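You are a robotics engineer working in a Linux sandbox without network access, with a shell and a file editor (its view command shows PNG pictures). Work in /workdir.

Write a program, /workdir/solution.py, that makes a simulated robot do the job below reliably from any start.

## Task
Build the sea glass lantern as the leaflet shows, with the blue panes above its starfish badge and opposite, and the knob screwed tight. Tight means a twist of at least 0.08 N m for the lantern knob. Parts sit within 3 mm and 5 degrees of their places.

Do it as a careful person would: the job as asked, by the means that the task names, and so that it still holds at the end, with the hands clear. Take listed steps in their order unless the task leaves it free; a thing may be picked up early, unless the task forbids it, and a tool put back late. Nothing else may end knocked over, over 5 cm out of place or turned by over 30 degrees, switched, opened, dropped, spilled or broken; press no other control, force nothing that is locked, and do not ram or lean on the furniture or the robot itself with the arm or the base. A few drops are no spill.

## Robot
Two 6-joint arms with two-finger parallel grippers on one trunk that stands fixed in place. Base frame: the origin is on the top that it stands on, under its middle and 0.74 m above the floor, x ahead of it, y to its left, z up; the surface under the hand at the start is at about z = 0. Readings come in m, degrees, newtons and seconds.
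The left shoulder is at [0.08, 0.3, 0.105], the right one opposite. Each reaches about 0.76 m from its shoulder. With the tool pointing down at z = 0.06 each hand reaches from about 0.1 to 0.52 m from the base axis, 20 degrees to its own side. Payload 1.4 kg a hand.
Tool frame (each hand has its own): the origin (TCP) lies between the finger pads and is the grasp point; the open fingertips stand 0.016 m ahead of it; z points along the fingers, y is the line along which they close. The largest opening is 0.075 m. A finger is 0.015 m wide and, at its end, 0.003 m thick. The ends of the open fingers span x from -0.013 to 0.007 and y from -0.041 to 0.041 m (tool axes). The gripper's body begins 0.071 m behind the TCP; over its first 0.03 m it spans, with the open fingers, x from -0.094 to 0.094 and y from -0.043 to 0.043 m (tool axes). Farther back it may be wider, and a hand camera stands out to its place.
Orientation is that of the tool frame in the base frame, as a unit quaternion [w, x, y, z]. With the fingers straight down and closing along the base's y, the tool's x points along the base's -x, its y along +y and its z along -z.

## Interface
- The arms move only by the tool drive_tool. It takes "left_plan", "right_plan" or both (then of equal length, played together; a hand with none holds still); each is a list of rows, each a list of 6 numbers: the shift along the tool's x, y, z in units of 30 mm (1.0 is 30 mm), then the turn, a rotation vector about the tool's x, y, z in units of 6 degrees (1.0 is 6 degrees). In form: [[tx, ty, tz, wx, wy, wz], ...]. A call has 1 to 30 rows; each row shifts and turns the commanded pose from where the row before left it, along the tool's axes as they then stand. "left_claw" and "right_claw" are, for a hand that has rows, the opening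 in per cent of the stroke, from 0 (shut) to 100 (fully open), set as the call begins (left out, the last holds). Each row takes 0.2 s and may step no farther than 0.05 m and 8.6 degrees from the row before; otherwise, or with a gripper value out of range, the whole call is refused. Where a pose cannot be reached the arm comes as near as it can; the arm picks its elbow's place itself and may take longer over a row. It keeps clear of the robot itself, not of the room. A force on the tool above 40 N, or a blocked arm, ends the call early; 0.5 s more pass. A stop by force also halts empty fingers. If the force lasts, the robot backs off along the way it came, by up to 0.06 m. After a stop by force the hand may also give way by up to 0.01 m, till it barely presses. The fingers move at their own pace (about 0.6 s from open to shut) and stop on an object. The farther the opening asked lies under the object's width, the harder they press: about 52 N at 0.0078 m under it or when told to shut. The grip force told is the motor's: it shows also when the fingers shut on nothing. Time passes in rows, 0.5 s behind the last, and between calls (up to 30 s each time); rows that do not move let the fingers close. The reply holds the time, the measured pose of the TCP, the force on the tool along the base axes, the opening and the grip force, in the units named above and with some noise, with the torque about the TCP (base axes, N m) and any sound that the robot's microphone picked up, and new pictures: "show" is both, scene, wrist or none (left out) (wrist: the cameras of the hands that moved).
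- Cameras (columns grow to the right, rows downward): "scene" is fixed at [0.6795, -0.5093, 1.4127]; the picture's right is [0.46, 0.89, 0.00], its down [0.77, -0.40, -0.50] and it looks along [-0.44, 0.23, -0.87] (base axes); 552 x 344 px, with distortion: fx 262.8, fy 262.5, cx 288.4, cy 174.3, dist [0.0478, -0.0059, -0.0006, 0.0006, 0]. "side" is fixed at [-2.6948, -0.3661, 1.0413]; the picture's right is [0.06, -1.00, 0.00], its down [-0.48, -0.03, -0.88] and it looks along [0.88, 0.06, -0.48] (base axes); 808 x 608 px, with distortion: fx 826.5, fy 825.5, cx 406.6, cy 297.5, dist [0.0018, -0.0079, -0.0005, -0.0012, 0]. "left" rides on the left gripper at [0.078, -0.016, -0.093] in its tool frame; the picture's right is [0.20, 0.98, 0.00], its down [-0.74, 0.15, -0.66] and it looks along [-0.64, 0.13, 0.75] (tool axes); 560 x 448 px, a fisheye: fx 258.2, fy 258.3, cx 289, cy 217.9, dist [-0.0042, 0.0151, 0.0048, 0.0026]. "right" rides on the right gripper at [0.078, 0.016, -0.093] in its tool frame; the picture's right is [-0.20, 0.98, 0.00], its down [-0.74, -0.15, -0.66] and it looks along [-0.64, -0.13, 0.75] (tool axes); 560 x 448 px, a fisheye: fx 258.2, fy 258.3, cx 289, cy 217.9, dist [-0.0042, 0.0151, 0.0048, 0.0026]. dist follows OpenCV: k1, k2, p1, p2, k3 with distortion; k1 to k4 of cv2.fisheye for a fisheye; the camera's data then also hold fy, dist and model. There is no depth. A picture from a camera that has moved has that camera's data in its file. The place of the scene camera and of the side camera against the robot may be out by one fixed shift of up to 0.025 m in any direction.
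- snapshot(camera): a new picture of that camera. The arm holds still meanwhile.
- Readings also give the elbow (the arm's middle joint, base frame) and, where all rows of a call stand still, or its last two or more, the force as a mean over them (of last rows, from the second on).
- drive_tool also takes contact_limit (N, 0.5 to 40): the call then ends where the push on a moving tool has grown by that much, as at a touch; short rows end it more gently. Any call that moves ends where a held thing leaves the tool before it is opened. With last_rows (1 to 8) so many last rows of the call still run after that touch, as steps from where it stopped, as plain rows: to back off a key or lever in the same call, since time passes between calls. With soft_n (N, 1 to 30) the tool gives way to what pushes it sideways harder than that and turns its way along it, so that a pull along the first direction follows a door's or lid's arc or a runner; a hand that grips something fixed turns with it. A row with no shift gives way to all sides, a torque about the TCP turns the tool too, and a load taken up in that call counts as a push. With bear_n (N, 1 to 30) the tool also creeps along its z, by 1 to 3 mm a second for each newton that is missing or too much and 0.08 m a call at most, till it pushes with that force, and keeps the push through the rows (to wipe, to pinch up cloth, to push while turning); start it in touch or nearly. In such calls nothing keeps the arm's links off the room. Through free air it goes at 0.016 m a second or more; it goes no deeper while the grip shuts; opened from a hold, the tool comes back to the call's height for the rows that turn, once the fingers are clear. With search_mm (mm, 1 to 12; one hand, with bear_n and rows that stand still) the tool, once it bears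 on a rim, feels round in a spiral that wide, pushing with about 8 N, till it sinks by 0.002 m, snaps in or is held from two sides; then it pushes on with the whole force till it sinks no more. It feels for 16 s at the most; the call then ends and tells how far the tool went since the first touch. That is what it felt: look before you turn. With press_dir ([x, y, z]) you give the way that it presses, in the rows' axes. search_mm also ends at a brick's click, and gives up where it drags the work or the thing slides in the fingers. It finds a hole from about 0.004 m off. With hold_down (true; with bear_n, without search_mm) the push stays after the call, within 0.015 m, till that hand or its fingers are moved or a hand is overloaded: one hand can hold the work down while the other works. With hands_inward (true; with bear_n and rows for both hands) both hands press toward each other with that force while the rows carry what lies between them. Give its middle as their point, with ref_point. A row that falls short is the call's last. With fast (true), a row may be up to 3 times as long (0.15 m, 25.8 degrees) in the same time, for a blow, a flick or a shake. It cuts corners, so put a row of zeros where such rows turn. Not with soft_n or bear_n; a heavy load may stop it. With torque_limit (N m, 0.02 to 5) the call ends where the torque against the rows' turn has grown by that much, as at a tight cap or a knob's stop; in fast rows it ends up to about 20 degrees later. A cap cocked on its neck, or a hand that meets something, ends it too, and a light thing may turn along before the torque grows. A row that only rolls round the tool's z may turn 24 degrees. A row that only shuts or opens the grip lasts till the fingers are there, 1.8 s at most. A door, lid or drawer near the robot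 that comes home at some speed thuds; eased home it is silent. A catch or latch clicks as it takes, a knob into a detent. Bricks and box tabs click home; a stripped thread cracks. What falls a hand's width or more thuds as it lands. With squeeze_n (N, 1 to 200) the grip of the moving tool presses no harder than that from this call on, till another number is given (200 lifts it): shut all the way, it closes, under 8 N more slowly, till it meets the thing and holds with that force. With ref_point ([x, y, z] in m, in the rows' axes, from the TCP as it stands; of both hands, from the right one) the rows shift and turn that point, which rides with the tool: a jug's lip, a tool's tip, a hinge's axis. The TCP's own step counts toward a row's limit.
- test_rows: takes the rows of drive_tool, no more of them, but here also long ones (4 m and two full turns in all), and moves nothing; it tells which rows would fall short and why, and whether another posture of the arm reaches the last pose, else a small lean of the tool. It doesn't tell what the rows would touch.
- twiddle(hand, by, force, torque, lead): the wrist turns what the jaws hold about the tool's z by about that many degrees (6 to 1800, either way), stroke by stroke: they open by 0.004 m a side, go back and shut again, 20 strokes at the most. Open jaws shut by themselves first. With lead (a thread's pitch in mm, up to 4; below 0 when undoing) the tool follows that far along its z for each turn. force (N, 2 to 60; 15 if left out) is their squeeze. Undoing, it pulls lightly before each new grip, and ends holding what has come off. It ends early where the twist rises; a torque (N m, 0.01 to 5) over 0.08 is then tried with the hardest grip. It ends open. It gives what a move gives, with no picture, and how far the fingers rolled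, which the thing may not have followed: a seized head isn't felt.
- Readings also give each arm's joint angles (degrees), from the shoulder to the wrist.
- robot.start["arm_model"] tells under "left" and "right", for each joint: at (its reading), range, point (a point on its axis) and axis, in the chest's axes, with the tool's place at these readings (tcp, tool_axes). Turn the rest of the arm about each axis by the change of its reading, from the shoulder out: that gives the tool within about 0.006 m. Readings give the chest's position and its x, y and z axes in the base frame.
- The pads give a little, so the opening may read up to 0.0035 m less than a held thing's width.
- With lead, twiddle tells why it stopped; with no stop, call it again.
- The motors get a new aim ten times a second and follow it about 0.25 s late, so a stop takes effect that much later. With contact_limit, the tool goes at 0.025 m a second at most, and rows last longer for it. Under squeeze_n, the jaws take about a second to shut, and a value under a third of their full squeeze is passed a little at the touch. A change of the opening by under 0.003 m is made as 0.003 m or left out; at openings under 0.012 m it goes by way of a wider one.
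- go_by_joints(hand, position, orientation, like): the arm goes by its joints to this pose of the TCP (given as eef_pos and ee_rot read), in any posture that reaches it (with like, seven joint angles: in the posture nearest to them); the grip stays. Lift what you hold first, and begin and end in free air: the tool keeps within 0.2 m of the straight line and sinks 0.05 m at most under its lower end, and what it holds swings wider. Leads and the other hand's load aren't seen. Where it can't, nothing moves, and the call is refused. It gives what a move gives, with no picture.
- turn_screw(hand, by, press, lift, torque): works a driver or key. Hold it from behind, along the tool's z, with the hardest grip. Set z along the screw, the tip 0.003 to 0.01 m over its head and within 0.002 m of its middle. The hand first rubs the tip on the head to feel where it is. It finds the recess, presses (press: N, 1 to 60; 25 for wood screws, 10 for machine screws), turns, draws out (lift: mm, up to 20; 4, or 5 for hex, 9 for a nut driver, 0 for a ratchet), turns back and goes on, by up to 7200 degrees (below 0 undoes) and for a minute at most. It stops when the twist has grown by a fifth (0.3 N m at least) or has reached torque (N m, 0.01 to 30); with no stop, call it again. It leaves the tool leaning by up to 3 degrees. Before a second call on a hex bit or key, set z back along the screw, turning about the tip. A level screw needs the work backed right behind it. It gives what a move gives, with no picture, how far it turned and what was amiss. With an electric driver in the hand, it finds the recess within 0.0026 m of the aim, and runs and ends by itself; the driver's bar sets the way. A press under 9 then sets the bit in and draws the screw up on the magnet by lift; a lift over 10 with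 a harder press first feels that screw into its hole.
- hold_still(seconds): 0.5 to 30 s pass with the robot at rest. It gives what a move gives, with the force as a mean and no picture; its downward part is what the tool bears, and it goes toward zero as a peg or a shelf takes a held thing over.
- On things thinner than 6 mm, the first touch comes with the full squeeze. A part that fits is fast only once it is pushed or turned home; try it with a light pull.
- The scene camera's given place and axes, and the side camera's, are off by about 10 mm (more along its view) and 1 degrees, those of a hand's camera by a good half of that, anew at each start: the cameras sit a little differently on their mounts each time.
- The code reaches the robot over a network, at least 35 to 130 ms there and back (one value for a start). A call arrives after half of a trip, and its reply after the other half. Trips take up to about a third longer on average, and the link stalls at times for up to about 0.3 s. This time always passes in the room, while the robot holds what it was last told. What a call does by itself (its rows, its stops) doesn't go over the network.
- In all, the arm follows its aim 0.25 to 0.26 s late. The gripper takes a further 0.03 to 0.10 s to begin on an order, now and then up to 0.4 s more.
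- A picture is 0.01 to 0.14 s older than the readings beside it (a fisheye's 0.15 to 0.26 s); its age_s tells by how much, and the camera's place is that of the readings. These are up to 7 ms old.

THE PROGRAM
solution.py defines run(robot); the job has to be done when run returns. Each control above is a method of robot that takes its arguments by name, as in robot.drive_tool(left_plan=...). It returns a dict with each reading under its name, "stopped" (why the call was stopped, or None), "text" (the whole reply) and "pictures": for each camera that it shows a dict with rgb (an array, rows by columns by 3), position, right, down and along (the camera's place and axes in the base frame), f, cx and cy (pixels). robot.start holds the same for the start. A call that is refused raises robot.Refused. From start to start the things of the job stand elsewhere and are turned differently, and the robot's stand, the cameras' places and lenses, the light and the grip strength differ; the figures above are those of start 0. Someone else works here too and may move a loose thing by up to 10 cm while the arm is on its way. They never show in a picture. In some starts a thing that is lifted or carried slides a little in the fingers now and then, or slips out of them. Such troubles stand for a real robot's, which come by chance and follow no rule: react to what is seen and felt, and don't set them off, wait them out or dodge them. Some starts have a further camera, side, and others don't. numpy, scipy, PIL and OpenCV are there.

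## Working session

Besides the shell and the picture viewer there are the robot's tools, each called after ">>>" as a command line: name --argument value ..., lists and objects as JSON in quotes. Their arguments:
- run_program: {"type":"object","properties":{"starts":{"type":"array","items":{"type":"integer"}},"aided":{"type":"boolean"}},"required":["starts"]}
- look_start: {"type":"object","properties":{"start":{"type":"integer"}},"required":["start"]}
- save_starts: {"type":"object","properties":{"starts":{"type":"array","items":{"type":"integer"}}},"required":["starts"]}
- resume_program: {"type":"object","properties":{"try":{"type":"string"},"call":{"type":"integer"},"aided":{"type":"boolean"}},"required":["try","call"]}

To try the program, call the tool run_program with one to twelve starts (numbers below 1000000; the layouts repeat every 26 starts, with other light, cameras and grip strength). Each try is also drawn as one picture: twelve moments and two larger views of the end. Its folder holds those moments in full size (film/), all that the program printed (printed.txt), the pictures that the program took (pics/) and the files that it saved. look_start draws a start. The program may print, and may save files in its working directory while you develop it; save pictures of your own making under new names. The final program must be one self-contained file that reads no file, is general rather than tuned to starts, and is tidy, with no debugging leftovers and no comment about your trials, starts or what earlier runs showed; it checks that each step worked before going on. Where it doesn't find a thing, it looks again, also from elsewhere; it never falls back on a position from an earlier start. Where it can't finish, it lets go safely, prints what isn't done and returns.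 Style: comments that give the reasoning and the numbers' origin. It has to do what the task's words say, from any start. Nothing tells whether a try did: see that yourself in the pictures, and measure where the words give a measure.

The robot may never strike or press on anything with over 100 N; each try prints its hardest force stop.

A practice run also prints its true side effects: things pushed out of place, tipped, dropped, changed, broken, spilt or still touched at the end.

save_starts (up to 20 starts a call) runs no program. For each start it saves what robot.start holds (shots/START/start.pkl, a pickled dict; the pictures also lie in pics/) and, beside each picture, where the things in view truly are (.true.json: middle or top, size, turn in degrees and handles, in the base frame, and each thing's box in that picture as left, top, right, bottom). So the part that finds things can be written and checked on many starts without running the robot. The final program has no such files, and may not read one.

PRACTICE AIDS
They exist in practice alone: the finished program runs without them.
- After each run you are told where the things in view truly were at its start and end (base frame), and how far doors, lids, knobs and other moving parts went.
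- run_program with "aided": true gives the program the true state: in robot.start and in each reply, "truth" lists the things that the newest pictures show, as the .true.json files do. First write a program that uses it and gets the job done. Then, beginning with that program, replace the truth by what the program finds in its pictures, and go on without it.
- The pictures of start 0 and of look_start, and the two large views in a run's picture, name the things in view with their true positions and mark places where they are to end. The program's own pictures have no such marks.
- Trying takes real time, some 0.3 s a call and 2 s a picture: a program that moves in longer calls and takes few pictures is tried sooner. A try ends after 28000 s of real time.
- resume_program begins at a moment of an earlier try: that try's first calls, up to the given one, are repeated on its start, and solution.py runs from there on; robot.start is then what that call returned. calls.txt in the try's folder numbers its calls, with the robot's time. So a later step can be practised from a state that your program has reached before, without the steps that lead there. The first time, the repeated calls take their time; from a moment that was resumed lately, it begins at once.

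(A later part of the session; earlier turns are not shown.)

```bash
cd /workdir && wc -l src/*.py && ls exp runs
```

```text
   91 src/a_geom.py
  161 src/b_shape.py
   37 src/base0.py
   89 src/c_view.py
  180 src/d_parts.py
   23 src/e1.py
   42 src/e2.py
   27 src/e3.py
   13 src/e4.py
   90 src/e_belief.py
  130 src/f_chain.py
  108 src/g_fit.py
  172 src/h_search.py
  207 src/i_world.py
  139 src/j_plan.py
  119 src/k_arm.py
  115 src/l_kit.py
   80 src/m_grip.py
   32 src/mov0.py
  138 src/n_job.py
   37 src/z_debug.py
 2030 total
exp:
x1.py

runs:
002_start1
004_start1
005_start1
005_start3
006_start1
006_start2
007_start0
007_start10
007_start11
007_start16
007_start18
007_start19
007_start20
007_start21
007_start22
007_start25
007_start3
007_start4
008_start1
008_start2
009_start1
009_start2
```

```bash
cd /workdir && cat src/a_geom.py src/b_shape.py src/c_view.py src/d_parts.py
```

```text
from functools import cached_property, lru_cache

import cv2
import numpy as np
from scipy.linalg import block_diag
from scipy.sparse.csgraph import dijkstra
from scipy.spatial import ConvexHull
from scipy.spatial.transform import Rotation

MM = 0.001
DEG = np.pi / 180
EX, EY, EZ = np.eye(3)


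# ----------------------------------------------------------------------------------------------
# Poses. A pose is a 4 x 4 matrix; a twist is (shift, rotation vector).
# ----------------------------------------------------------------------------------------------

def rot(vector):
    return cv2.Rodrigues(np.asarray(vector, float))[0]


def rotvec(R):
    return Rotation.from_matrix(R).as_rotvec()


def pose(position=(0, 0, 0), R=None):
    T = np.eye(4)
    T[:3, 3] = position
    if R is not None:
        T[:3, :3] = R
    return T


def shift(x=0.0, y=0.0, z=0.0):
    return pose((x, y, z))


def spin(degrees, axis=EZ):
    return pose(R=rot(np.asarray(axis) * degrees * DEG))


def inv(T):
    return pose(-T[:3, :3].T @ T[:3, 3], T[:3, :3].T)


def apply(T, points):
    """Points under one pose, or under each of a stack of poses."""
    moved = np.asarray(points, T.dtype) @ np.swapaxes(T[..., :3, :3], -1, -2)
    return moved + (T[..., None, :3, 3] if np.ndim(points) > 1 else T[..., :3, 3])


def from_twist(twist):
    return pose(twist[:3], rot(twist[3:]))


def to_twist(T):
    return np.r_[T[:3, 3], rotvec(T[:3, :3])]


def adjoint(T):
    """Carries a twist from T's own axes into the axes that T is given in."""
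    A = np.zeros((6, 6))
    A[:3, :3] = A[3:, 3:] = T[:3, :3]
    A[:3, 3:] = np.cross(T[:3, 3], T[:3, :3].T).T
    return A


def unit(v):
    v = np.asarray(v, float)
    return v / (np.linalg.norm(v, axis=-1, keepdims=True) + 1e-12)


def wrap(degrees, period=360.0):
    return (degrees + period / 2) % period - period / 2


def heading(v):
    return np.arctan2(v[1], v[0]) / DEG


def angle_between(a, b):
    return np.arccos(np.clip(unit(a) @ unit(b), -1, 1)) / DEG


def blend(A, B, share):
    """The pose that lies this share of the way from A to B."""
    turn = rotvec(B[:3, :3] @ A[:3, :3].T)
    return pose(A[:3, 3] + share * (B[:3, 3] - A[:3, 3]), rot(share * turn) @ A[:3, :3])




# ----------------------------------------------------------------------------------------------
# Shapes: convex solids (for hiding and for collisions) and edges (to be matched in pictures).
# ----------------------------------------------------------------------------------------------

CORNERS = ((1, 1), (-1, 1), (-1, -1), (1, -1))


class Shape:
    """Built from measures in mm, kept in m. `dark` is the side of an edge known to be darker."""

    def __init__(self, paint="pale", period=90, tilts=(0,), rough=1):
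        self.paint = paint              # the colour of the solids added next
        self.period = period            # the turn about z after which it looks the same; 0: round
        self.tilts = tilts              # the turns about x at which it can rest on a table
        self.rough = rough              # how much less exact than usual its measures are
        self.solids = []                # (convex hull, colour)
        self.mantles = []               # round walls, whose outline depends on the view
        self.points, self.tangents, self.dark = (np.zeros((0, 3)) for _ in range(3))
        self.line = np.zeros(0, int)    # which edge each point belongs to
        self.lines = 0

    def solid(self, corners):
        self.solids.append((ConvexHull(np.array(corners, float) * MM), self.paint))

    def block(self, x, y, z):
        self.solid([(a, b, c) for a in x for b in y for c in z])

    def drum(self, *rims):
        """A convex round solid through rims given as (radius, z)."""
        a = np.arange(16) * np.pi / 8
        self.solid([(r * np.cos(t), r * np.sin(t), z) for r, z in rims for t in a])

    def tube(self, inner, outer, z):
        for k in range(8):
            a = (k + np.array([0, 0.5, 1])) * np.pi / 4
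            wall = [(outer, t) for t in a] + [(inner / np.cos(np.pi / 8), t) for t in a[::2]]
            self.solid([(r * np.cos(t), r * np.sin(t), h) for r, t in wall for h in z])

    def _add(self, points, tangents, dark):
        self.points = np.vstack([self.points, points * MM])
        self.tangents = np.vstack([self.tangents, np.broadcast_to(unit(tangents), points.shape)])
        self.dark = np.vstack([self.dark, np.broadcast_to(dark, points.shape)])
        self.line = np.r_[self.line, np.full(len(points), self.lines)]
        self.lines += 1

    def edge(self, a, b, count, dark=(0, 0, 0)):
        a, b = np.array(a, float), np.array(b, float)
        share = (np.arange(count) + 1.0) / (count + 1)
        self._add(a + share[:, None] * (b - a), b - a, np.array(dark, float))

    def square(self, half, z, count, at=(0, 0), dark=0):
        """The four sides of a level square; dark is +1 for darker inside, -1 for outside."""
        for k in range(4):
            out, side = rot(EZ * k * np.pi / 2)[:, :2].T
            middle = np.array([*at, z]) + half * out
            self.edge(middle - half * side, middle + half * side, count, -dark * out)

    def rectangle(self, x, y, z):
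        for k in (0, 1):
            self.edge((x[0], y[k], z), (x[1], y[k], z), int(x[1] - x[0]) // 12 + 1)
            self.edge((x[k], y[0], z), (x[k], y[1], z), int(y[1] - y[0]) // 12 + 1)

    def uprights(self, half, z, count):
        for x, y in CORNERS:
            self.edge((x * half, y * half, z[0]), (x * half, y * half, z[1]), count)

    def circle(self, radius, z, count, dark=0):
        for a in np.split(np.arange(count) * 2 * np.pi / count, 4):
            out = np.c_[np.cos(a), np.sin(a), 0 * a]
            self._add(radius * out + z * EZ, np.cross(EZ, out), -dark * out)

    def mantle(self, low, high, count):
        """The wall between two rims, each (radius, z)."""
        self.mantles.append((np.array(low) * MM, np.array(high) * MM, count))

    def include(self, other, T):
        """Adds another shape's solids and straight edges, at pose T."""
        self.solids += [(ConvexHull(apply(T, hull.points)), paint) for hull, paint in other.solids]
        for k in range(other.lines):
            on = other.line == k
            self._add(apply(T, other.points[on]) / MM, other.tangents[on] @ T[:3, :3].T,
                      other.dark[on] @ T[:3, :3].T)

    def finish(self):
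        """Packs the solids' planes into arrays, padded with planes that cut nothing."""
        planes = [np.unique(hull.equations.round(7), axis=0) for hull, _ in self.solids]
        self.normals = np.zeros((len(planes), max(map(len, planes)), 3), np.float32)
        self.offsets = np.ones(self.normals.shape[:2], np.float32)
        for k, own in enumerate(planes):
            self.normals[k, :len(own)], self.offsets[k, :len(own)] = own[:, :3], -own[:, 3]
        self.corners = np.vstack([hull.points for hull, _ in self.solids])
        self.low, self.high = self.corners.min(0), self.corners.max(0)
        self.middle = (self.low + self.high) / 2
        self.radius = np.linalg.norm(self.corners - self.middle, axis=1).max()
        self.loose = self.radius < 0.1      # a part, not the base, a board or the leaflet
        return self

    @cached_property
    def skin(self):
        """Points strewn evenly over the surface, with their normals and colours."""
        triangles = np.vstack([hull.points[hull.simplices] for hull, _ in self.solids])
        normals = np.vstack([hull.equations[:, :3] for hull, _ in self.solids])
        paints = np.concatenate([[list(COLOURS).index(paint)] * hull.nsimplex
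                                 for hull, paint in self.solids])
        sides = triangles[:, 1:] - triangles[:, :1]
        area = np.linalg.norm(np.cross(sides[:, 0], sides[:, 1]), axis=1)
        random = np.random.default_rng(0)
        k = random.choice(len(area), 3000, p=area / area.sum())
        points = (random.dirichlet((1, 1, 1), len(k))[:, None] @ triangles[k])[:, 0]
        bare = self.distance(points + 0.2 * MM * normals[k]) > 0
        return points[bare], normals[k][bare], paints[k][bare]

    @cached_property
    def cloud(self):
        """Corners and surface points some 6 mm apart, to be tested against other shapes."""
        points = np.vstack([self.corners, self.points, self.skin[0]])
        return points[np.unique(np.floor(points / (6 * MM)), axis=0, return_index=True)[1]]

    def resting(self, yaw, tilt):
        """The pose in which it lies on the plane z = 0, with its middle over the origin."""
        T = spin(yaw) @ spin(tilt, EX)
        return shift(*-apply(T, self.middle)[:2], -apply(T, self.corners)[:, 2].min()) @ T

    def edges(self, eye):
        """Points, tangents, dark sides and edge numbers, with the outlines as seen from eye."""
        parts = [(self.points, self.tangents, self.dark, self.line)]
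        for k, ((r0, z0), (r1, z1), count) in enumerate(self.mantles):
            # The line of sight grazes a cone where it lies in the cone's tangent plane.
            reach = (r0 + (r1 - r0) * (eye[2] - z0) / (z1 - z0)) / (np.hypot(*eye[:2]) + 1e-9)
            for side in (0, 1) if abs(reach) < 0.9 else ():
                a = np.arctan2(eye[1], eye[0]) + (2 * side - 1) * np.arccos(reach)
                out = np.array([np.cos(a), np.sin(a), 0])
                low, high = r0 * out + z0 * EZ, r1 * out + z1 * EZ
                points = low + np.outer((np.arange(count) + 1.0) / (count + 1), high - low)
                parts.append((points, np.tile(unit(high - low), (count, 1)), points * 0,
                              np.full(count, self.lines + 2 * k + side)))
        return [np.concatenate(column) for column in zip(*parts)]

    def hides(self, eye, points, grow):
        """Which points lie behind or in the shape, grown by `grow`, as seen from eye."""
        rays = points - eye
        share = np.clip(rays @ (self.middle - eye) / (rays * rays).sum(1), 0, 1)
        miss = np.linalg.norm(eye + share[:, None] * rays - self.middle, axis=1)
        near = np.flatnonzero(miss < self.radius + 2 * abs(grow))
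        hidden = np.zeros(len(points), bool)
        if len(near):
            room = (self.offsets + grow - self.normals @ eye).astype(np.float32)[..., None]
            slope = self.normals @ rays[near].T.astype(np.float32)
            slope[slope == 0] = 1e-12
            cut = room / slope
            enter = np.maximum(np.where(slope < 0, cut, 0).max(1), 0)
            leave = np.minimum(np.where(slope > 0, cut, 1).min(1), 1)
            hidden[near] = (enter < leave).any(0)
        return hidden

    def distance(self, points):
        """A lower bound of each point's distance from the shape; below zero inside."""
        gaps = self.normals @ points.T.astype(np.float32) - self.offsets[..., None]
        return gaps.max(1).min(0)
# ----------------------------------------------------------------------------------------------
# Pictures of a hand's fisheye camera.
# ----------------------------------------------------------------------------------------------

# Each colour's mean and spread in warmth, (R - B) / max, and in greenness, (G - (R + B) / 2) / max,
# in a picture balanced so that the lantern base's top is white.
COLOURS = {
    "pale": [(0.0, 0.09, 0.0, 0.04)],
    "cream": [(0.11, 0.08, 0.02, 0.035)],
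    "slate": [(-0.12, 0.16, 0.0, 0.04)],
    "wood": [(0.28, 0.07, 0.03, 0.025)],
    "brass": [(0.72, 0.2, 0.09, 0.07), (0.33, 0.12, 0.135, 0.04)],      # dull, and shining
    "flame": [(0.48, 0.12, 0.04, 0.04)],
    "teal": [(-0.3, 0.1, 0.135, 0.05)],
    "blue": [(-0.5, 0.25, -0.03, 0.06)],
    "green": [(0.05, 0.12, 0.33, 0.15)],
}
COLOURS["glass"] = COLOURS["blue"] + COLOURS["green"]


class Picture:
    def __init__(self, data):
        self.focal = np.array([data["f"], data.get("fy", data["f"])])
        self.centre = np.array([data["cx"], data["cy"]])
        self.dist = np.array(data["dist"], float)
        self.rgb = np.asarray(data["rgb"], np.float32)[..., :3]
        # Edges are sought in brightness and two colour differences. Shading and wood grain
        # hardly show in the latter, so they count a little more.
        mix = np.array([[0.3, 0.5, 0.2], [0.9, -0.9, 0], [0.45, 0.45, -0.9]], np.float32)
        self.channels = self.rgb @ mix.T
        rows, columns = np.indices(self.rgb.shape[:2])
        lit = cv2.blur(self.rgb.max(2), (3, 3)) > 12
        rim = np.hypot(columns - self.centre[0], rows - self.centre[1]) > 0.95 * self.focal[0]
        self.valid = cv2.erode((lit | ~rim).astype(np.uint8), np.ones((7, 7), np.uint8),
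                               borderValue=0, borderType=cv2.BORDER_CONSTANT)

    def colours(self, white):
        """How well each pixel agrees with each of the colours, from 0 to 1."""
        r, g, b = np.moveaxis(cv2.GaussianBlur(self.rgb, (0, 0), 0.8) / np.float32(white), 2, 0)
        top = np.maximum(np.maximum(r, g), b) + 1e-3
        warm, green = (r - b) / top, (g - (r + b) / 2) / top
        return np.stack([np.max([np.exp(-0.5 * (((warm - w) / dw) ** 2 + ((green - n) / dn) ** 2) ** 2 / 3)
                                 for w, dw, n, dn in kinds], 0) for kinds in COLOURS.values()], 2)

    def project(self, X):
        """Pixels of points given in the camera's axes."""
        r = np.hypot(X[..., 0], X[..., 1]) + 1e-12
        t = np.minimum(np.arctan2(r, X[..., 2]), 1.6)
        t2, k = t * t, self.dist
        scale = t * (1 + t2 * (k[0] + t2 * (k[1] + t2 * (k[2] + t2 * k[3])))) / r
        return self.centre + self.focal * X[..., :2] * scale[..., None]

    def rays(self, pixels):
        xy = (np.asarray(pixels, float) - self.centre) / self.focal
        d = np.linalg.norm(xy, axis=-1) + 1e-12
        t, k = d, self.dist
        for _ in range(8):
            t2 = t * t
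            t = d / (1 + t2 * (k[0] + t2 * (k[1] + t2 * (k[2] + t2 * k[3]))))
        return np.concatenate([xy * (np.sin(t) / d)[..., None], np.cos(t)[..., None]], -1)

    def at(self, image, pixels):
        """The image's values at the nearest pixels; zero outside."""
        x, y = np.rint(pixels[..., 0]).astype(int), np.rint(pixels[..., 1]).astype(int)
        inside = (x >= 0) & (y >= 0) & (x < image.shape[1]) & (y < image.shape[0])
        values = image[np.where(inside, y, 0), np.where(inside, x, 0)]
        values[~inside] = 0
        return values

    def peaks(self, pixels, normals, dark, reach):
        """The sharpest steps within `reach` pixels across each edge point: their offsets and
        their strengths (0 to 1). A step of the wrong sense counts as none."""
        across = np.arange(-2 * reach - 3, 2 * reach + 4) / 2
        total = 0
        for along in (-1.2, 0, 1.2):
            spots = (pixels + along * normals[:, ::-1] * (1, -1))[:, None] \
                + across[:, None] * normals[:, None]
            total = total + cv2.remap(self.channels, spots.astype(np.float32), None,
                                      cv2.INTER_CUBIC, borderMode=cv2.BORDER_REPLICATE)
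        kernel = np.array([[-0.5, -1.5, -2, 0, 2, 1.5, 0.5]], np.float32) / 19.5
        change = cv2.filter2D(total, -1, kernel)[:, 3:-3]           # grey levels per pixel
        size = np.where(change[..., 0] * dark[:, None] > 0, 0, np.linalg.norm(change, axis=2))
        before, top, after = size[:, :-2], size[:, 1:-1], size[:, 2:]
        where = across[4:-4] + 0.25 * (before - after) / np.minimum(before - 2 * top + after, -1e-6)
        # Grain gives steps of about 1.5; a plain edge gives 5 to 40.
        strength = ((top > before) & (top >= after)) * np.clip((top - 1.5) / (top + 5), 0, 1)
        best = np.argsort(-strength, 1)[:, :2 + reach // 3]
        return (np.take_along_axis(a, best, 1).astype(np.float32)
                for a in (where.clip(-reach, reach), strength))


# ----------------------------------------------------------------------------------------------
# The kit's parts and the hand, in mm as measured in close pictures. Each part's origin is the
# middle of its underside.
# ----------------------------------------------------------------------------------------------

STROKE = 75 * MM    # the fingers' largest opening
PITCH = 48          # of the posts, from the lantern's middle
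DECK = 32           # the base's top
BOARD = 8           # the boards' thickness
SLOTS = (-84, -28, 28, 84)
POST_RACKS = [((75, 114), (-104, 104), 24)]
PANE_RACKS = [((-105, -45), (y - 6, y + 6), 22) for y in SLOTS]
POST_SEATS = [shift(96 * MM, y * MM, BOARD * MM) for y in SLOTS]
PANE_SEATS = [shift(-74.5 * MM, y * MM, BOARD * MM) for y in SLOTS]


def base_shape():
    s = Shape("slate")
    s.block((-75, 75), (-75, 75), (0, 13))
    s.paint = "pale"
    s.block((-68, 68), (-68, 68), (13, DECK))
    s.paint = "brass"
    s.tube(26, 28.7, (DECK, 38))
    s.square(75, 13, 20)
    s.square(75, 0, 10)
    s.square(68, DECK, 24)
    s.square(68, 13, 14, dark=-1)
    for x, y in CORNERS:
        s.square(9.15, DECK, 4, (x * PITCH, y * PITCH), dark=1)
    s.circle(26, 38, 24)
    s.circle(28.7, 38, 24)
    s.circle(26, DECK, 24, dark=-1)
    s.circle(28.7, DECK, 24, dark=1)
    return s.finish()


def board_shape(racks, load=None, seats=()):
    s = Shape("wood", 360, rough=4)
    s.block((-130, 130), (-120, 120), (0, BOARD))
    s.rectangle((-130, 130), (-120, 120), BOARD)
    s.rectangle((-130, 130), (-120, 120), 0)
    for x, y, top in racks:
        s.block(x, y, (BOARD, top))
        s.rectangle(x, y, top)
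    for seat in seats:
        s.include(load, seat)
    return s.finish()


def post_shape():
    s = Shape("cream", 90, (0, 90))
    s.block((-9, 9), (-9, 9), (0, 112.4))
    s.drum((4, 112.4), (4, 116), (1.5, 122.5))
    s.uprights(9, (0, 112.4), 16)
    for k in range(4):
        out, side = rot(EZ * k * np.pi / 2)[:, :2].T
        s.edge(9 * out - 9 * side, 9 * out + 9 * side, 4)
        for e in (-1, 1):
            groove = 9 * out + 2.2 * e * side
            s.edge(groove + 18 * EZ, groove + 104 * EZ, 12, dark=-e * side)
            s.edge(9 * out + 4 * e * side + 112.4 * EZ, 9 * (out + e * side) + 112.4 * EZ, 2)
    s.mantle((4, 112.4), (4, 117), 3)
    return s.finish()


def pane_shape(colour):
    s = Shape(colour, 180, (0, 90))
    s.block((-42.5, 42.5), (-2, 2), (0, 94))
    for y in (-2, 2):
        for z in (0, 94):
            s.edge((-42.5, y, z), (42.5, y, z), 14)
        for x in (-42.5, 42.5):
            s.edge((x, y, 0), (x, y, 94), 14)
    return s.finish()


def frame_shape():
    s = Shape()
    for e in (-1, 1):
        s.block((-60, 60), (36 * e, 60 * e), (0, 10))
        s.block((36 * e, 60 * e), (-36, 36), (0, 10))
    for z in (0, 10):
        s.square(60, z, 18)
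        s.square(36, z, 12)
    s.uprights(60, (0, 10), 2)
    for x, y in CORNERS:
        s.square(4.6, 10, 2, (x * PITCH, y * PITCH), dark=1)
    return s.finish()


def roof_shape():
    s = Shape("teal")
    s.solid([(x * r, y * r, z) for x, y in CORNERS for r, z in ((64, 9), (64, 10.5), (17.6, 35))])
    s.block((-35, 35), (-35, 35), (0, 9))
    s.block((-17.6, 17.6), (-17.6, 17.6), (35, 52))
    s.paint = "brass"
    s.drum((2.7, 52), (2.7, 61))
    s.square(64, 10.5, 20)
    s.square(17.6, 52, 6)
    s.square(17.6, 35, 6)
    s.uprights(17.6, (35, 52), 4)
    for x, y in CORNERS:
        s.edge((64 * x, 64 * y, 10.5), (17.6 * x, 17.6 * y, 35), 10)
    s.mantle((2.7, 52), (2.7, 61), 4)
    return s.finish()


def holder_shape():
    s = Shape("brass", 0, (0, 90, 180))
    s.tube(20.3, 25, (0, 22))
    s.drum((25, 0), (25, 3))
    s.circle(25, 22, 40)
    s.circle(20.3, 22, 32)
    s.circle(25, 0, 32)
    s.circle(20.3, 3, 24)
    s.mantle((25, 0), (25, 22), 6)
    return s.finish()


def candle_shape():
    s = Shape("cream", 0, (0, 90))
    s.drum((19, 0), (19, 41))
    s.paint = "flame"
    s.drum((2, 41), (4, 48), (1, 58))
    s.circle(19, 41, 32)
    s.circle(19, 0, 32)
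    s.mantle((19, 0), (19, 41), 10)
    return s.finish()


def knob_shape():
    s = Shape("brass", 0, (0, 92, 146, 180))
    s.drum((10.5, 0), (10.5, 12))
    s.paint = "pale"
    s.drum((13.5, 12), (13.5, 25.5), (9, 31))
    s.circle(10.5, 0, 20)
    s.circle(13.5, 12, 24)
    s.circle(13.5, 25.5, 24)
    s.circle(9, 31, 16)
    s.mantle((10.5, 0), (10.5, 12), 3)
    s.mantle((13.5, 12), (13.5, 25.5), 5)
    s.mantle((13.5, 25.5), (9, 31), 2)
    return s.finish()


def leaflet_shape(w=210, d=150, h=265):
    """The sheet leans back from its lower edge, on a stand."""
    s = Shape("pale", 360, rough=25)
    s.solid([(x, y, z) for x in (-w, w) for y, z in ((0, 0), (d, h), (193, 0))])
    s.edge((-w, 0, 0), (w, 0, 0), 30)
    s.edge((-w, d, h), (w, d, h), 20)
    for x in (-w, w):
        s.edge((x, 0, 0), (x, d, h), 24)
    return s.finish()


@lru_cache(None)
def hand_shape(opening):
    """Fingers and gripper body in the tool's axes; the opening in mm."""
    s = Shape()
    for side in (-1, 1):
        def at(x, y, z):
            return x, side * (y + opening / 2), z
        tip, kink, knee = at(6.6, 2.85, 15.8), at(6.6, 7.63, -11.2), at(6.6, 23.07, -48.3)
        front, root = at(6.6, -0.73, 15.8), at(6.6, 3.9, -60)
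        back, heel = at(-3.75, -0.73, 15.8), at(-48.7, 2.4, -32)
        waist = [kink, at(6.6, 0.9, -11.2), at(-29.1, 1, -11.2)]
        s.solid([tip, front, back, at(-3.75, 2.85, 15.8)] + waist)
        s.solid(waist + [knee, heel, root, at(6.6, 23, -63), at(-48.7, 20, -63), at(-48.7, 4, -63)])
        s.solid([heel] + [at(x, y, z) for x in (-48.7, -100) for y in (4, 20) for z in (-45, -63)])
        s.edge(tip, kink, 8, dark=-side * EY)
        s.edge(kink, knee, 12, dark=-side * EY)
        s.edge(tip, front, 2, dark=-EZ)
        s.edge(back, heel, 12, dark=EX)
        s.edge(front, root, 14)
    s.block((-100, 7), (-47, 47), (-90, -62))
    s.block((-71, -17), (-27, 27), (-190, -90))
    return s.finish()
```

```bash
cd /workdir && cat src/e_belief.py src/f_chain.py src/g_fit.py
```

```text
# ----------------------------------------------------------------------------------------------
# What is believed: one Kalman filter over the arm's faults and the poses of all things.
# ----------------------------------------------------------------------------------------------

def spread(shift_mm, turn_deg):
    """The covariance of a twist, from standard deviations (one, or one for each axis)."""
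    sigma = np.r_[np.ones(3) * shift_mm * MM, np.ones(3) * turn_deg * DEG]
    return np.diag(sigma ** 2)


class Belief:
    def __init__(self):
        self.cov = np.zeros((0, 0))
        self.members = []

    def add(self, member, cov):
        self.members.append(member)
        self.cov = block_diag(self.cov, cov)
        return slice(len(self.cov) - len(cov), len(self.cov))

    def relation(self, frame, thing):
        """The thing's pose in a frame (None: the table's), and how the state bears on it."""
        if frame is None:
            return thing.pose(), thing.gain()
        T = inv(frame.pose()) @ thing.pose()
        return T, thing.gain() - adjoint(inv(T)) @ frame.gain()

    def learn(self, gain, info, pull):
        """Takes in a measurement of gain @ state, given in information form."""
        PH = self.cov @ gain.T
        K = PH @ np.linalg.inv(np.eye(len(info)) + info @ gain @ PH)
        step = K @ pull
        self.cov -= K @ info @ PH.T
        self.cov = (self.cov + self.cov.T) / 2
        for member in self.members:
            member.nudge(step[member.slot])


class Thing:
    """A pose that rides on a parent (None: the table), with a shape."""

    def __init__(self, belief, name, shape, parent=None, local=np.eye(4), cov=np.zeros((6, 6))):
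        self.belief, self.name, self.shape = belief, name, shape
        self.parent, self.local = parent, local
        self.slot = belief.add(self, cov)

    def nudge(self, step):
        self.local = self.local @ from_twist(step)

    def pose(self):
        return self.local if self.parent is None else self.parent.pose() @ self.local

    def gain(self):
        if self.parent is None:
            H = np.zeros((6, len(self.belief.cov)))
        else:
            H = adjoint(inv(self.local)) @ self.parent.gain()
        H[:, self.slot] += np.eye(6)
        return H

    def put(self, parent, local, cov):
        """Forgets where the thing was."""
        self.parent, self.local = parent, local
        self.belief.cov[self.slot, :] = self.belief.cov[:, self.slot] = 0
        self.loosen(cov)

    def loosen(self, cov):
        self.belief.cov[self.slot, self.slot] += cov

    def turn(self, T):
        """Takes other axes for a thing that looks the same in them."""
        self.local, A, P = self.local @ T, adjoint(inv(T)), self.belief.cov
        P[self.slot, :] = A @ P[self.slot, :]
        P[:, self.slot] = P[:, self.slot] @ A.T

    def hand_over(self, parent):
        """Lets the thing ride on another parent from now on."""
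        self.local, H = self.belief.relation(parent, self)
        self.parent = parent
        P = self.belief.cov
        P[self.slot, :] = H @ P
        P[:, self.slot] = P @ H.T

    def confine(self, frame, local, cov):
        """Learns that the thing lies at `local` in a frame, within cov."""
        T, H = self.belief.relation(frame, self)
        info = np.linalg.inv(cov)
        self.belief.learn(H, info, info @ to_twist(inv(T) @ local))


# ----------------------------------------------------------------------------------------------
# The arm's chain. "Read" joint angles are the motors'; "true" ones include the arm's faults.
# ----------------------------------------------------------------------------------------------

def reading_pose(reply, hand):
    w, x, y, z = reply[hand + "_ee_rot"]
    return pose(reply[hand + "_eef_pos"], Rotation.from_quat([x, y, z, w]).as_matrix())


class Chain:
    def __init__(self, start, hand):
        model, chest = start["arm_model"][hand], np.array(start["chest position"])
        self.hand = hand
        self.used = [k for k, (low, high) in enumerate(model["range"]) if high > low]
        self.zero, self.limits, axes, points = (np.array(model[key], float)[self.used]
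                                                for key in ("at", "range", "axis", "point"))
        self.axes, self.points = unit(axes), points + chest
        self.tool = pose(model["tcp"] + chest,
                         Rotation.from_matrix(np.transpose(model["tool_axes"])).as_matrix())
        self.screws = np.zeros((6, 4, 4))
        self.screws[:, :3, :3] = np.cross(np.eye(3), self.axes[:, None])
        self.screws[:, :3, 3] = np.cross(self.points, self.axes)

    def links(self, q, mount=np.eye(4)):
        """For joint angles (..., 6): the tool's pose, and each joint's point and axis."""
        a = ((q - self.zero) * DEG)[..., None, None]
        T = np.eye(4) + np.sin(a) * self.screws + (1 - np.cos(a)) * (self.screws @ self.screws)
        T[..., 0, :, :] = mount @ T[..., 0, :, :]
        for k in range(1, 6):
            T[..., k, :, :] = T[..., k - 1, :, :] @ T[..., k, :, :]
        points = (T[..., :3, :3] @ self.points[..., None])[..., 0] + T[..., :3, 3]
        return T[..., 5, :, :] @ self.tool, points, (T[..., :3, :3] @ self.axes[..., None])[..., 0]

    def jacobian(self, q, mount=np.eye(4)):
        """The tool's pose, and its shift and turn along the table's axes per degree."""
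        T, points, axes = self.links(q, mount)
        J = np.concatenate([np.cross(axes, T[..., None, :3, 3] - points), axes], -1)
        return T, np.swapaxes(J, -1, -2) * DEG

    def solve(self, targets, q, mount=np.eye(4), limits=None):
        """Joint angles for a stack of poses, from a first guess, and which poses were reached."""
        low, high = (self.limits if limits is None else limits).T
        q = np.broadcast_to(q, (len(targets), 6)).copy()
        scale = np.array([1, 1, 1, 0.2, 0.2, 0.2])      # a turn counts by the hand's length
        active = np.arange(len(q))
        for _ in range(25):
            T, J = self.jacobian(q[active], mount)
            turn = targets[active, :3, :3] @ np.swapaxes(T[:, :3, :3], 1, 2)
            miss = np.c_[targets[active, :3, 3] - T[:, :3, 3], rotvec(turn)] * scale
            far = np.abs(miss).max(1) > 0.02 * MM
            active, miss, J = active[far], miss[far], J[far] * scale[:, None]
            if not len(active):
                break
            Jt = np.swapaxes(J, 1, 2)
            step = np.linalg.solve(Jt @ J + 1e-9 * np.eye(6), Jt @ miss[..., None])[..., 0]
            step *= 25 / np.maximum(np.abs(step).max(1, keepdims=True), 25)
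            q[active] = np.clip(q[active] + step, low, high)
        return q, ~np.isin(np.arange(len(q)), active)

    def read(self, reply):
        """The joint angles, sharpened by the tool's pose, which is told with finer digits."""
        q = np.array(reply[self.hand + "_joint angles"])[self.used]
        T, J = self.jacobian(q)
        told = reading_pose(reply, self.hand)
        miss = np.r_[told[:3, 3] - T[:3, 3], rotvec(told[:3, :3] @ T[:3, :3].T)]
        W = np.linalg.inv(spread(0.1, 0.05))
        return q + np.linalg.solve(J.T @ W @ J + np.eye(6) / 0.05 ** 2, J.T @ W @ miss)


class Tool:
    """The tool's true frame. Its unknowns: the twist of the arm's mount; for each joint an offset,
    a scale error and a sag under gravity; and a rest that changes as the joints move (play)."""
    PLAY = np.array([0.1, 0.1, 0.12, 0.15, 0.15, 0.15])     # degrees

    def __init__(self, belief, chain, q):
        self.belief, self.chain, self.q = belief, chain, q
        self.mount, self.faults = np.eye(4), np.zeros(24)
        self.foot = pose(chain.points[0])
        sigma = np.r_[[1.8] * 6, [0.3] * 6, 0, 0.1, 0.12, 0.4, 0.4, 0, self.PLAY]
        self.slot = belief.add(self, block_diag(spread(3, 0.7), np.diag(sigma ** 2)))
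        self.known = None

    def nudge(self, step):
        self.mount = self.mount @ self.foot @ from_twist(step[:6]) @ inv(self.foot)
        self.faults = self.faults + step[6:]
        self.known = None

    def terms(self, q):
        """What each of a joint's four faults is multiplied with: (..., 4, 6)."""
        T, points, axes = self.chain.links(q)
        # Rough masses: 1 kg at the elbow, 0.6 kg at the wrist, 1.1 kg in the hand.
        masses = [(1.0, points[..., 2, :], 2), (0.6, points[..., 3, :], 3),
                  (1.1, apply(T, (-0.044, 0, -0.12)), 6)]
        torque = sum(9.8 * m * np.cross(axes, at[..., None, :] - points)[..., 2] * (np.arange(6) < n)
                     for m, at, n in masses)
        one = np.ones_like(torque)
        return np.stack([one, (q - self.chain.zero) * DEG, -torque, one], -2)

    def bend(self, q):
        """True minus read joint angles."""
        return (self.terms(q) * self.faults.reshape(4, 6)).sum(-2)

    def stand_at(self, q):
        """The joints now read q. The play is forgotten over some 15 degrees of travel."""
        keep = np.exp(-np.abs(q - self.q) / 15 - np.abs(q - self.q).max() / 60)
        play = slice(self.slot.stop - 6, self.slot.stop)
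        P = self.belief.cov
        P[play, :] *= keep[:, None]
        P[:, play] *= keep
        P[play, play] += np.diag((1 - keep ** 2) * self.PLAY ** 2)
        self.faults[-6:] *= keep
        self.q, self.known = q, None

    def pose_at(self, q):
        return self.chain.links(q + self.bend(q), self.mount)[0]

    def pose(self):
        if self.known is None:
            self.known = self.pose_at(self.q)
        return self.known

    def gain(self):
        T, J = self.chain.jacobian(self.q + self.bend(self.q), self.mount)
        J = block_diag(T[:3, :3].T, T[:3, :3].T) @ J
        H = np.zeros((6, len(self.belief.cov)))
        H[:, self.slot] = np.hstack([adjoint(inv(T) @ self.mount @ self.foot)]
                                    + [J * term for term in self.terms(self.q)])
        return H


# ----------------------------------------------------------------------------------------------
# Fitting a shape's edges to a picture.
# ----------------------------------------------------------------------------------------------

class Outline:
    """The edge points of a shape that a picture shows, with the shape at pose T in the camera's
    axes and `others` (shape, pose) standing in the way."""

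    def __init__(self, picture, shape, T, others):
        eye = inv(T)[:3, 3]
        points, tangents, dark, line = shape.edges(eye)
        X = apply(T, points)
        keep = np.flatnonzero(picture.at(picture.valid, picture.project(X)))
        keep = keep[~shape.hides(eye, points[keep], -0.15 * MM)]
        for other, place in others:
            if len(keep):
                back = inv(place)
                keep = keep[~other.hides(back[:3, 3], apply(back, X[keep]), 0.4 * MM)]
        pixels = picture.project(X[keep])
        # Pixels per metre along each of the shape's axes.
        slope = np.stack([picture.project(X[keep] + 1e-6 * T[:3, k]) - pixels
                          for k in range(3)], 2) / 1e-6
        along = (slope @ tangents[keep, :, None])[..., 0]
        scale = picture.focal[0] / np.linalg.norm(X[keep], axis=1)
        sideways = np.linalg.norm(along, axis=1) > 0.3 * scale      # not seen end on
        keep, slope, along = keep[sideways], slope[sideways], unit(along[sideways])
        self.points, self.tangents, self.line = points[keep], tangents[keep], line[keep]
        self.pixels, self.normals = pixels[sideways], np.c_[-along[:, 1], along[:, 0]]
        across = (self.normals[:, None] @ slope)[:, 0]
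        self.dark = np.sign((across * dark[keep]).sum(1))
        self.slope = np.c_[across, np.cross(self.points, across)]     # pixels per twist
        # The points of one edge share their errors, so a long edge counts as a few points.
        self.weight = (3 / np.maximum(np.bincount(self.line)[self.line], 3)) ** 0.7
        # Two edges side by side blur into one, which lies at neither's place.
        apart = self.pixels[:, None] - self.pixels
        self.crowded = ((self.line[:, None] != self.line)
                        & (np.abs(self.normals @ self.normals.T) > 0.95)
                        & (np.abs(apart @ self.normals[..., None])[..., 0] < 3)
                        & (np.abs(apart @ along[..., None])[..., 0] < 7)).any(1)
        self.blur = np.hypot(np.where(self.crowded, 1.1, 0.5), 0.2 * MM * scale[sideways])


def align(A, peaks, strength, weight, blur, starts, rounds):
    """Finds the step u, a priori normal with unit spread, that brings the edge points (moved by
    A @ u pixels) onto peaks. All starts are drawn toward their nearest peaks, each round with
    less added blur and fewer starts left."""
    u = starts
    for extra, count in rounds:
        width = np.hypot(blur, extra).astype(np.float32)
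        miss = (peaks - (u @ A.T).astype(np.float32)[..., None]) / width[:, None]
        like = strength * np.exp(-0.5 * np.minimum(miss * miss, 50))
        score = np.log(1 + like.max(2) / 0.1) @ weight - 0.5 * (u * u).sum(1)
        best = np.argsort(-score)[:count]
        like = like[best]
        total = like.sum(2) + 1e-12
        aim = (like * peaks).sum(2) / total
        w = weight * total / (total + 0.1) * np.minimum(total * 3, 1) / width ** 2
        info = (A.T * w[:, None]) @ A
        pull = (w * aim) @ A
        u = np.linalg.solve(info + np.eye(6), pull[..., None])[..., 0]
    return u[0], score[best[0]], w[0], aim[0], total[0]


class Fit:
    """The pose near `expected` (covariance cov) at which the shape's edges match the picture.
    match: the share of edge points found; score: the evidence for this pose."""

    def __init__(self, picture, shape, expected, cov, others):
        values, vectors = np.linalg.eigh(cov)
        root = vectors * np.sqrt(np.maximum(values, 0))
        random = np.random.default_rng(0)
        self.shape, self.pose = shape, expected
        self.match = self.score = self.seen = 0.0
        u, share, last = np.zeros(6), 1.0, False
        while True:
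            outline = Outline(picture, shape, self.pose, others)
            if len(outline.pixels) < 6:
                return
            A = outline.slope @ root
            doubt = share * np.percentile(np.linalg.norm(A, axis=1), 80)        # pixels
            peaks, strength = picture.peaks(outline.pixels, outline.normals, outline.dark,
                                            int(np.clip(3 * doubt + 2, 4, 30)))
            starts = u + share * 1.3 * random.normal(size=(int(min(100 * doubt, 700)) + 1, 6))
            starts[0] = u
            rounds = [(doubt / 2, 40), (doubt / 3, 30), (doubt / 5, 15), (doubt / 8, 8),
                      (doubt / 16, 3), (doubt / 16, 1)]
            u, score, w, aim, found = align(A, peaks + (A @ u).astype(np.float32)[:, None], strength,
                                            outline.weight, outline.blur, starts, rounds)
            self.pose = expected @ from_twist(root @ u)
            if last:
                break
            last = doubt < 4
            share *= 0 if last else 0.3
        self.outline, self.step, self.score = outline, root @ u, score
        self.misses = np.where(found > 0.02, aim - A @ u, np.nan)
        self.seen = outline.weight.sum()
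        self.match = np.minimum(found * 3, 1) @ outline.weight / self.seen
        self.info = (outline.slope.T * w) @ outline.slope
        self.pull = (w * aim) @ outline.slope

    def teach(self, belief, gain):
        """Passes the fit on, allowing for faults of the shape, the lens and the linear model."""
        floor = spread(0.12 * self.shape.rough + 0.03 * np.linalg.norm(self.step[:3]) / MM,
                       0.08 * self.shape.rough + 0.03 * np.linalg.norm(self.step[3:]) / DEG)
        soften = np.linalg.inv(np.eye(6) + self.info @ floor)
        belief.learn(gain, soften @ self.info, soften @ self.pull)
```

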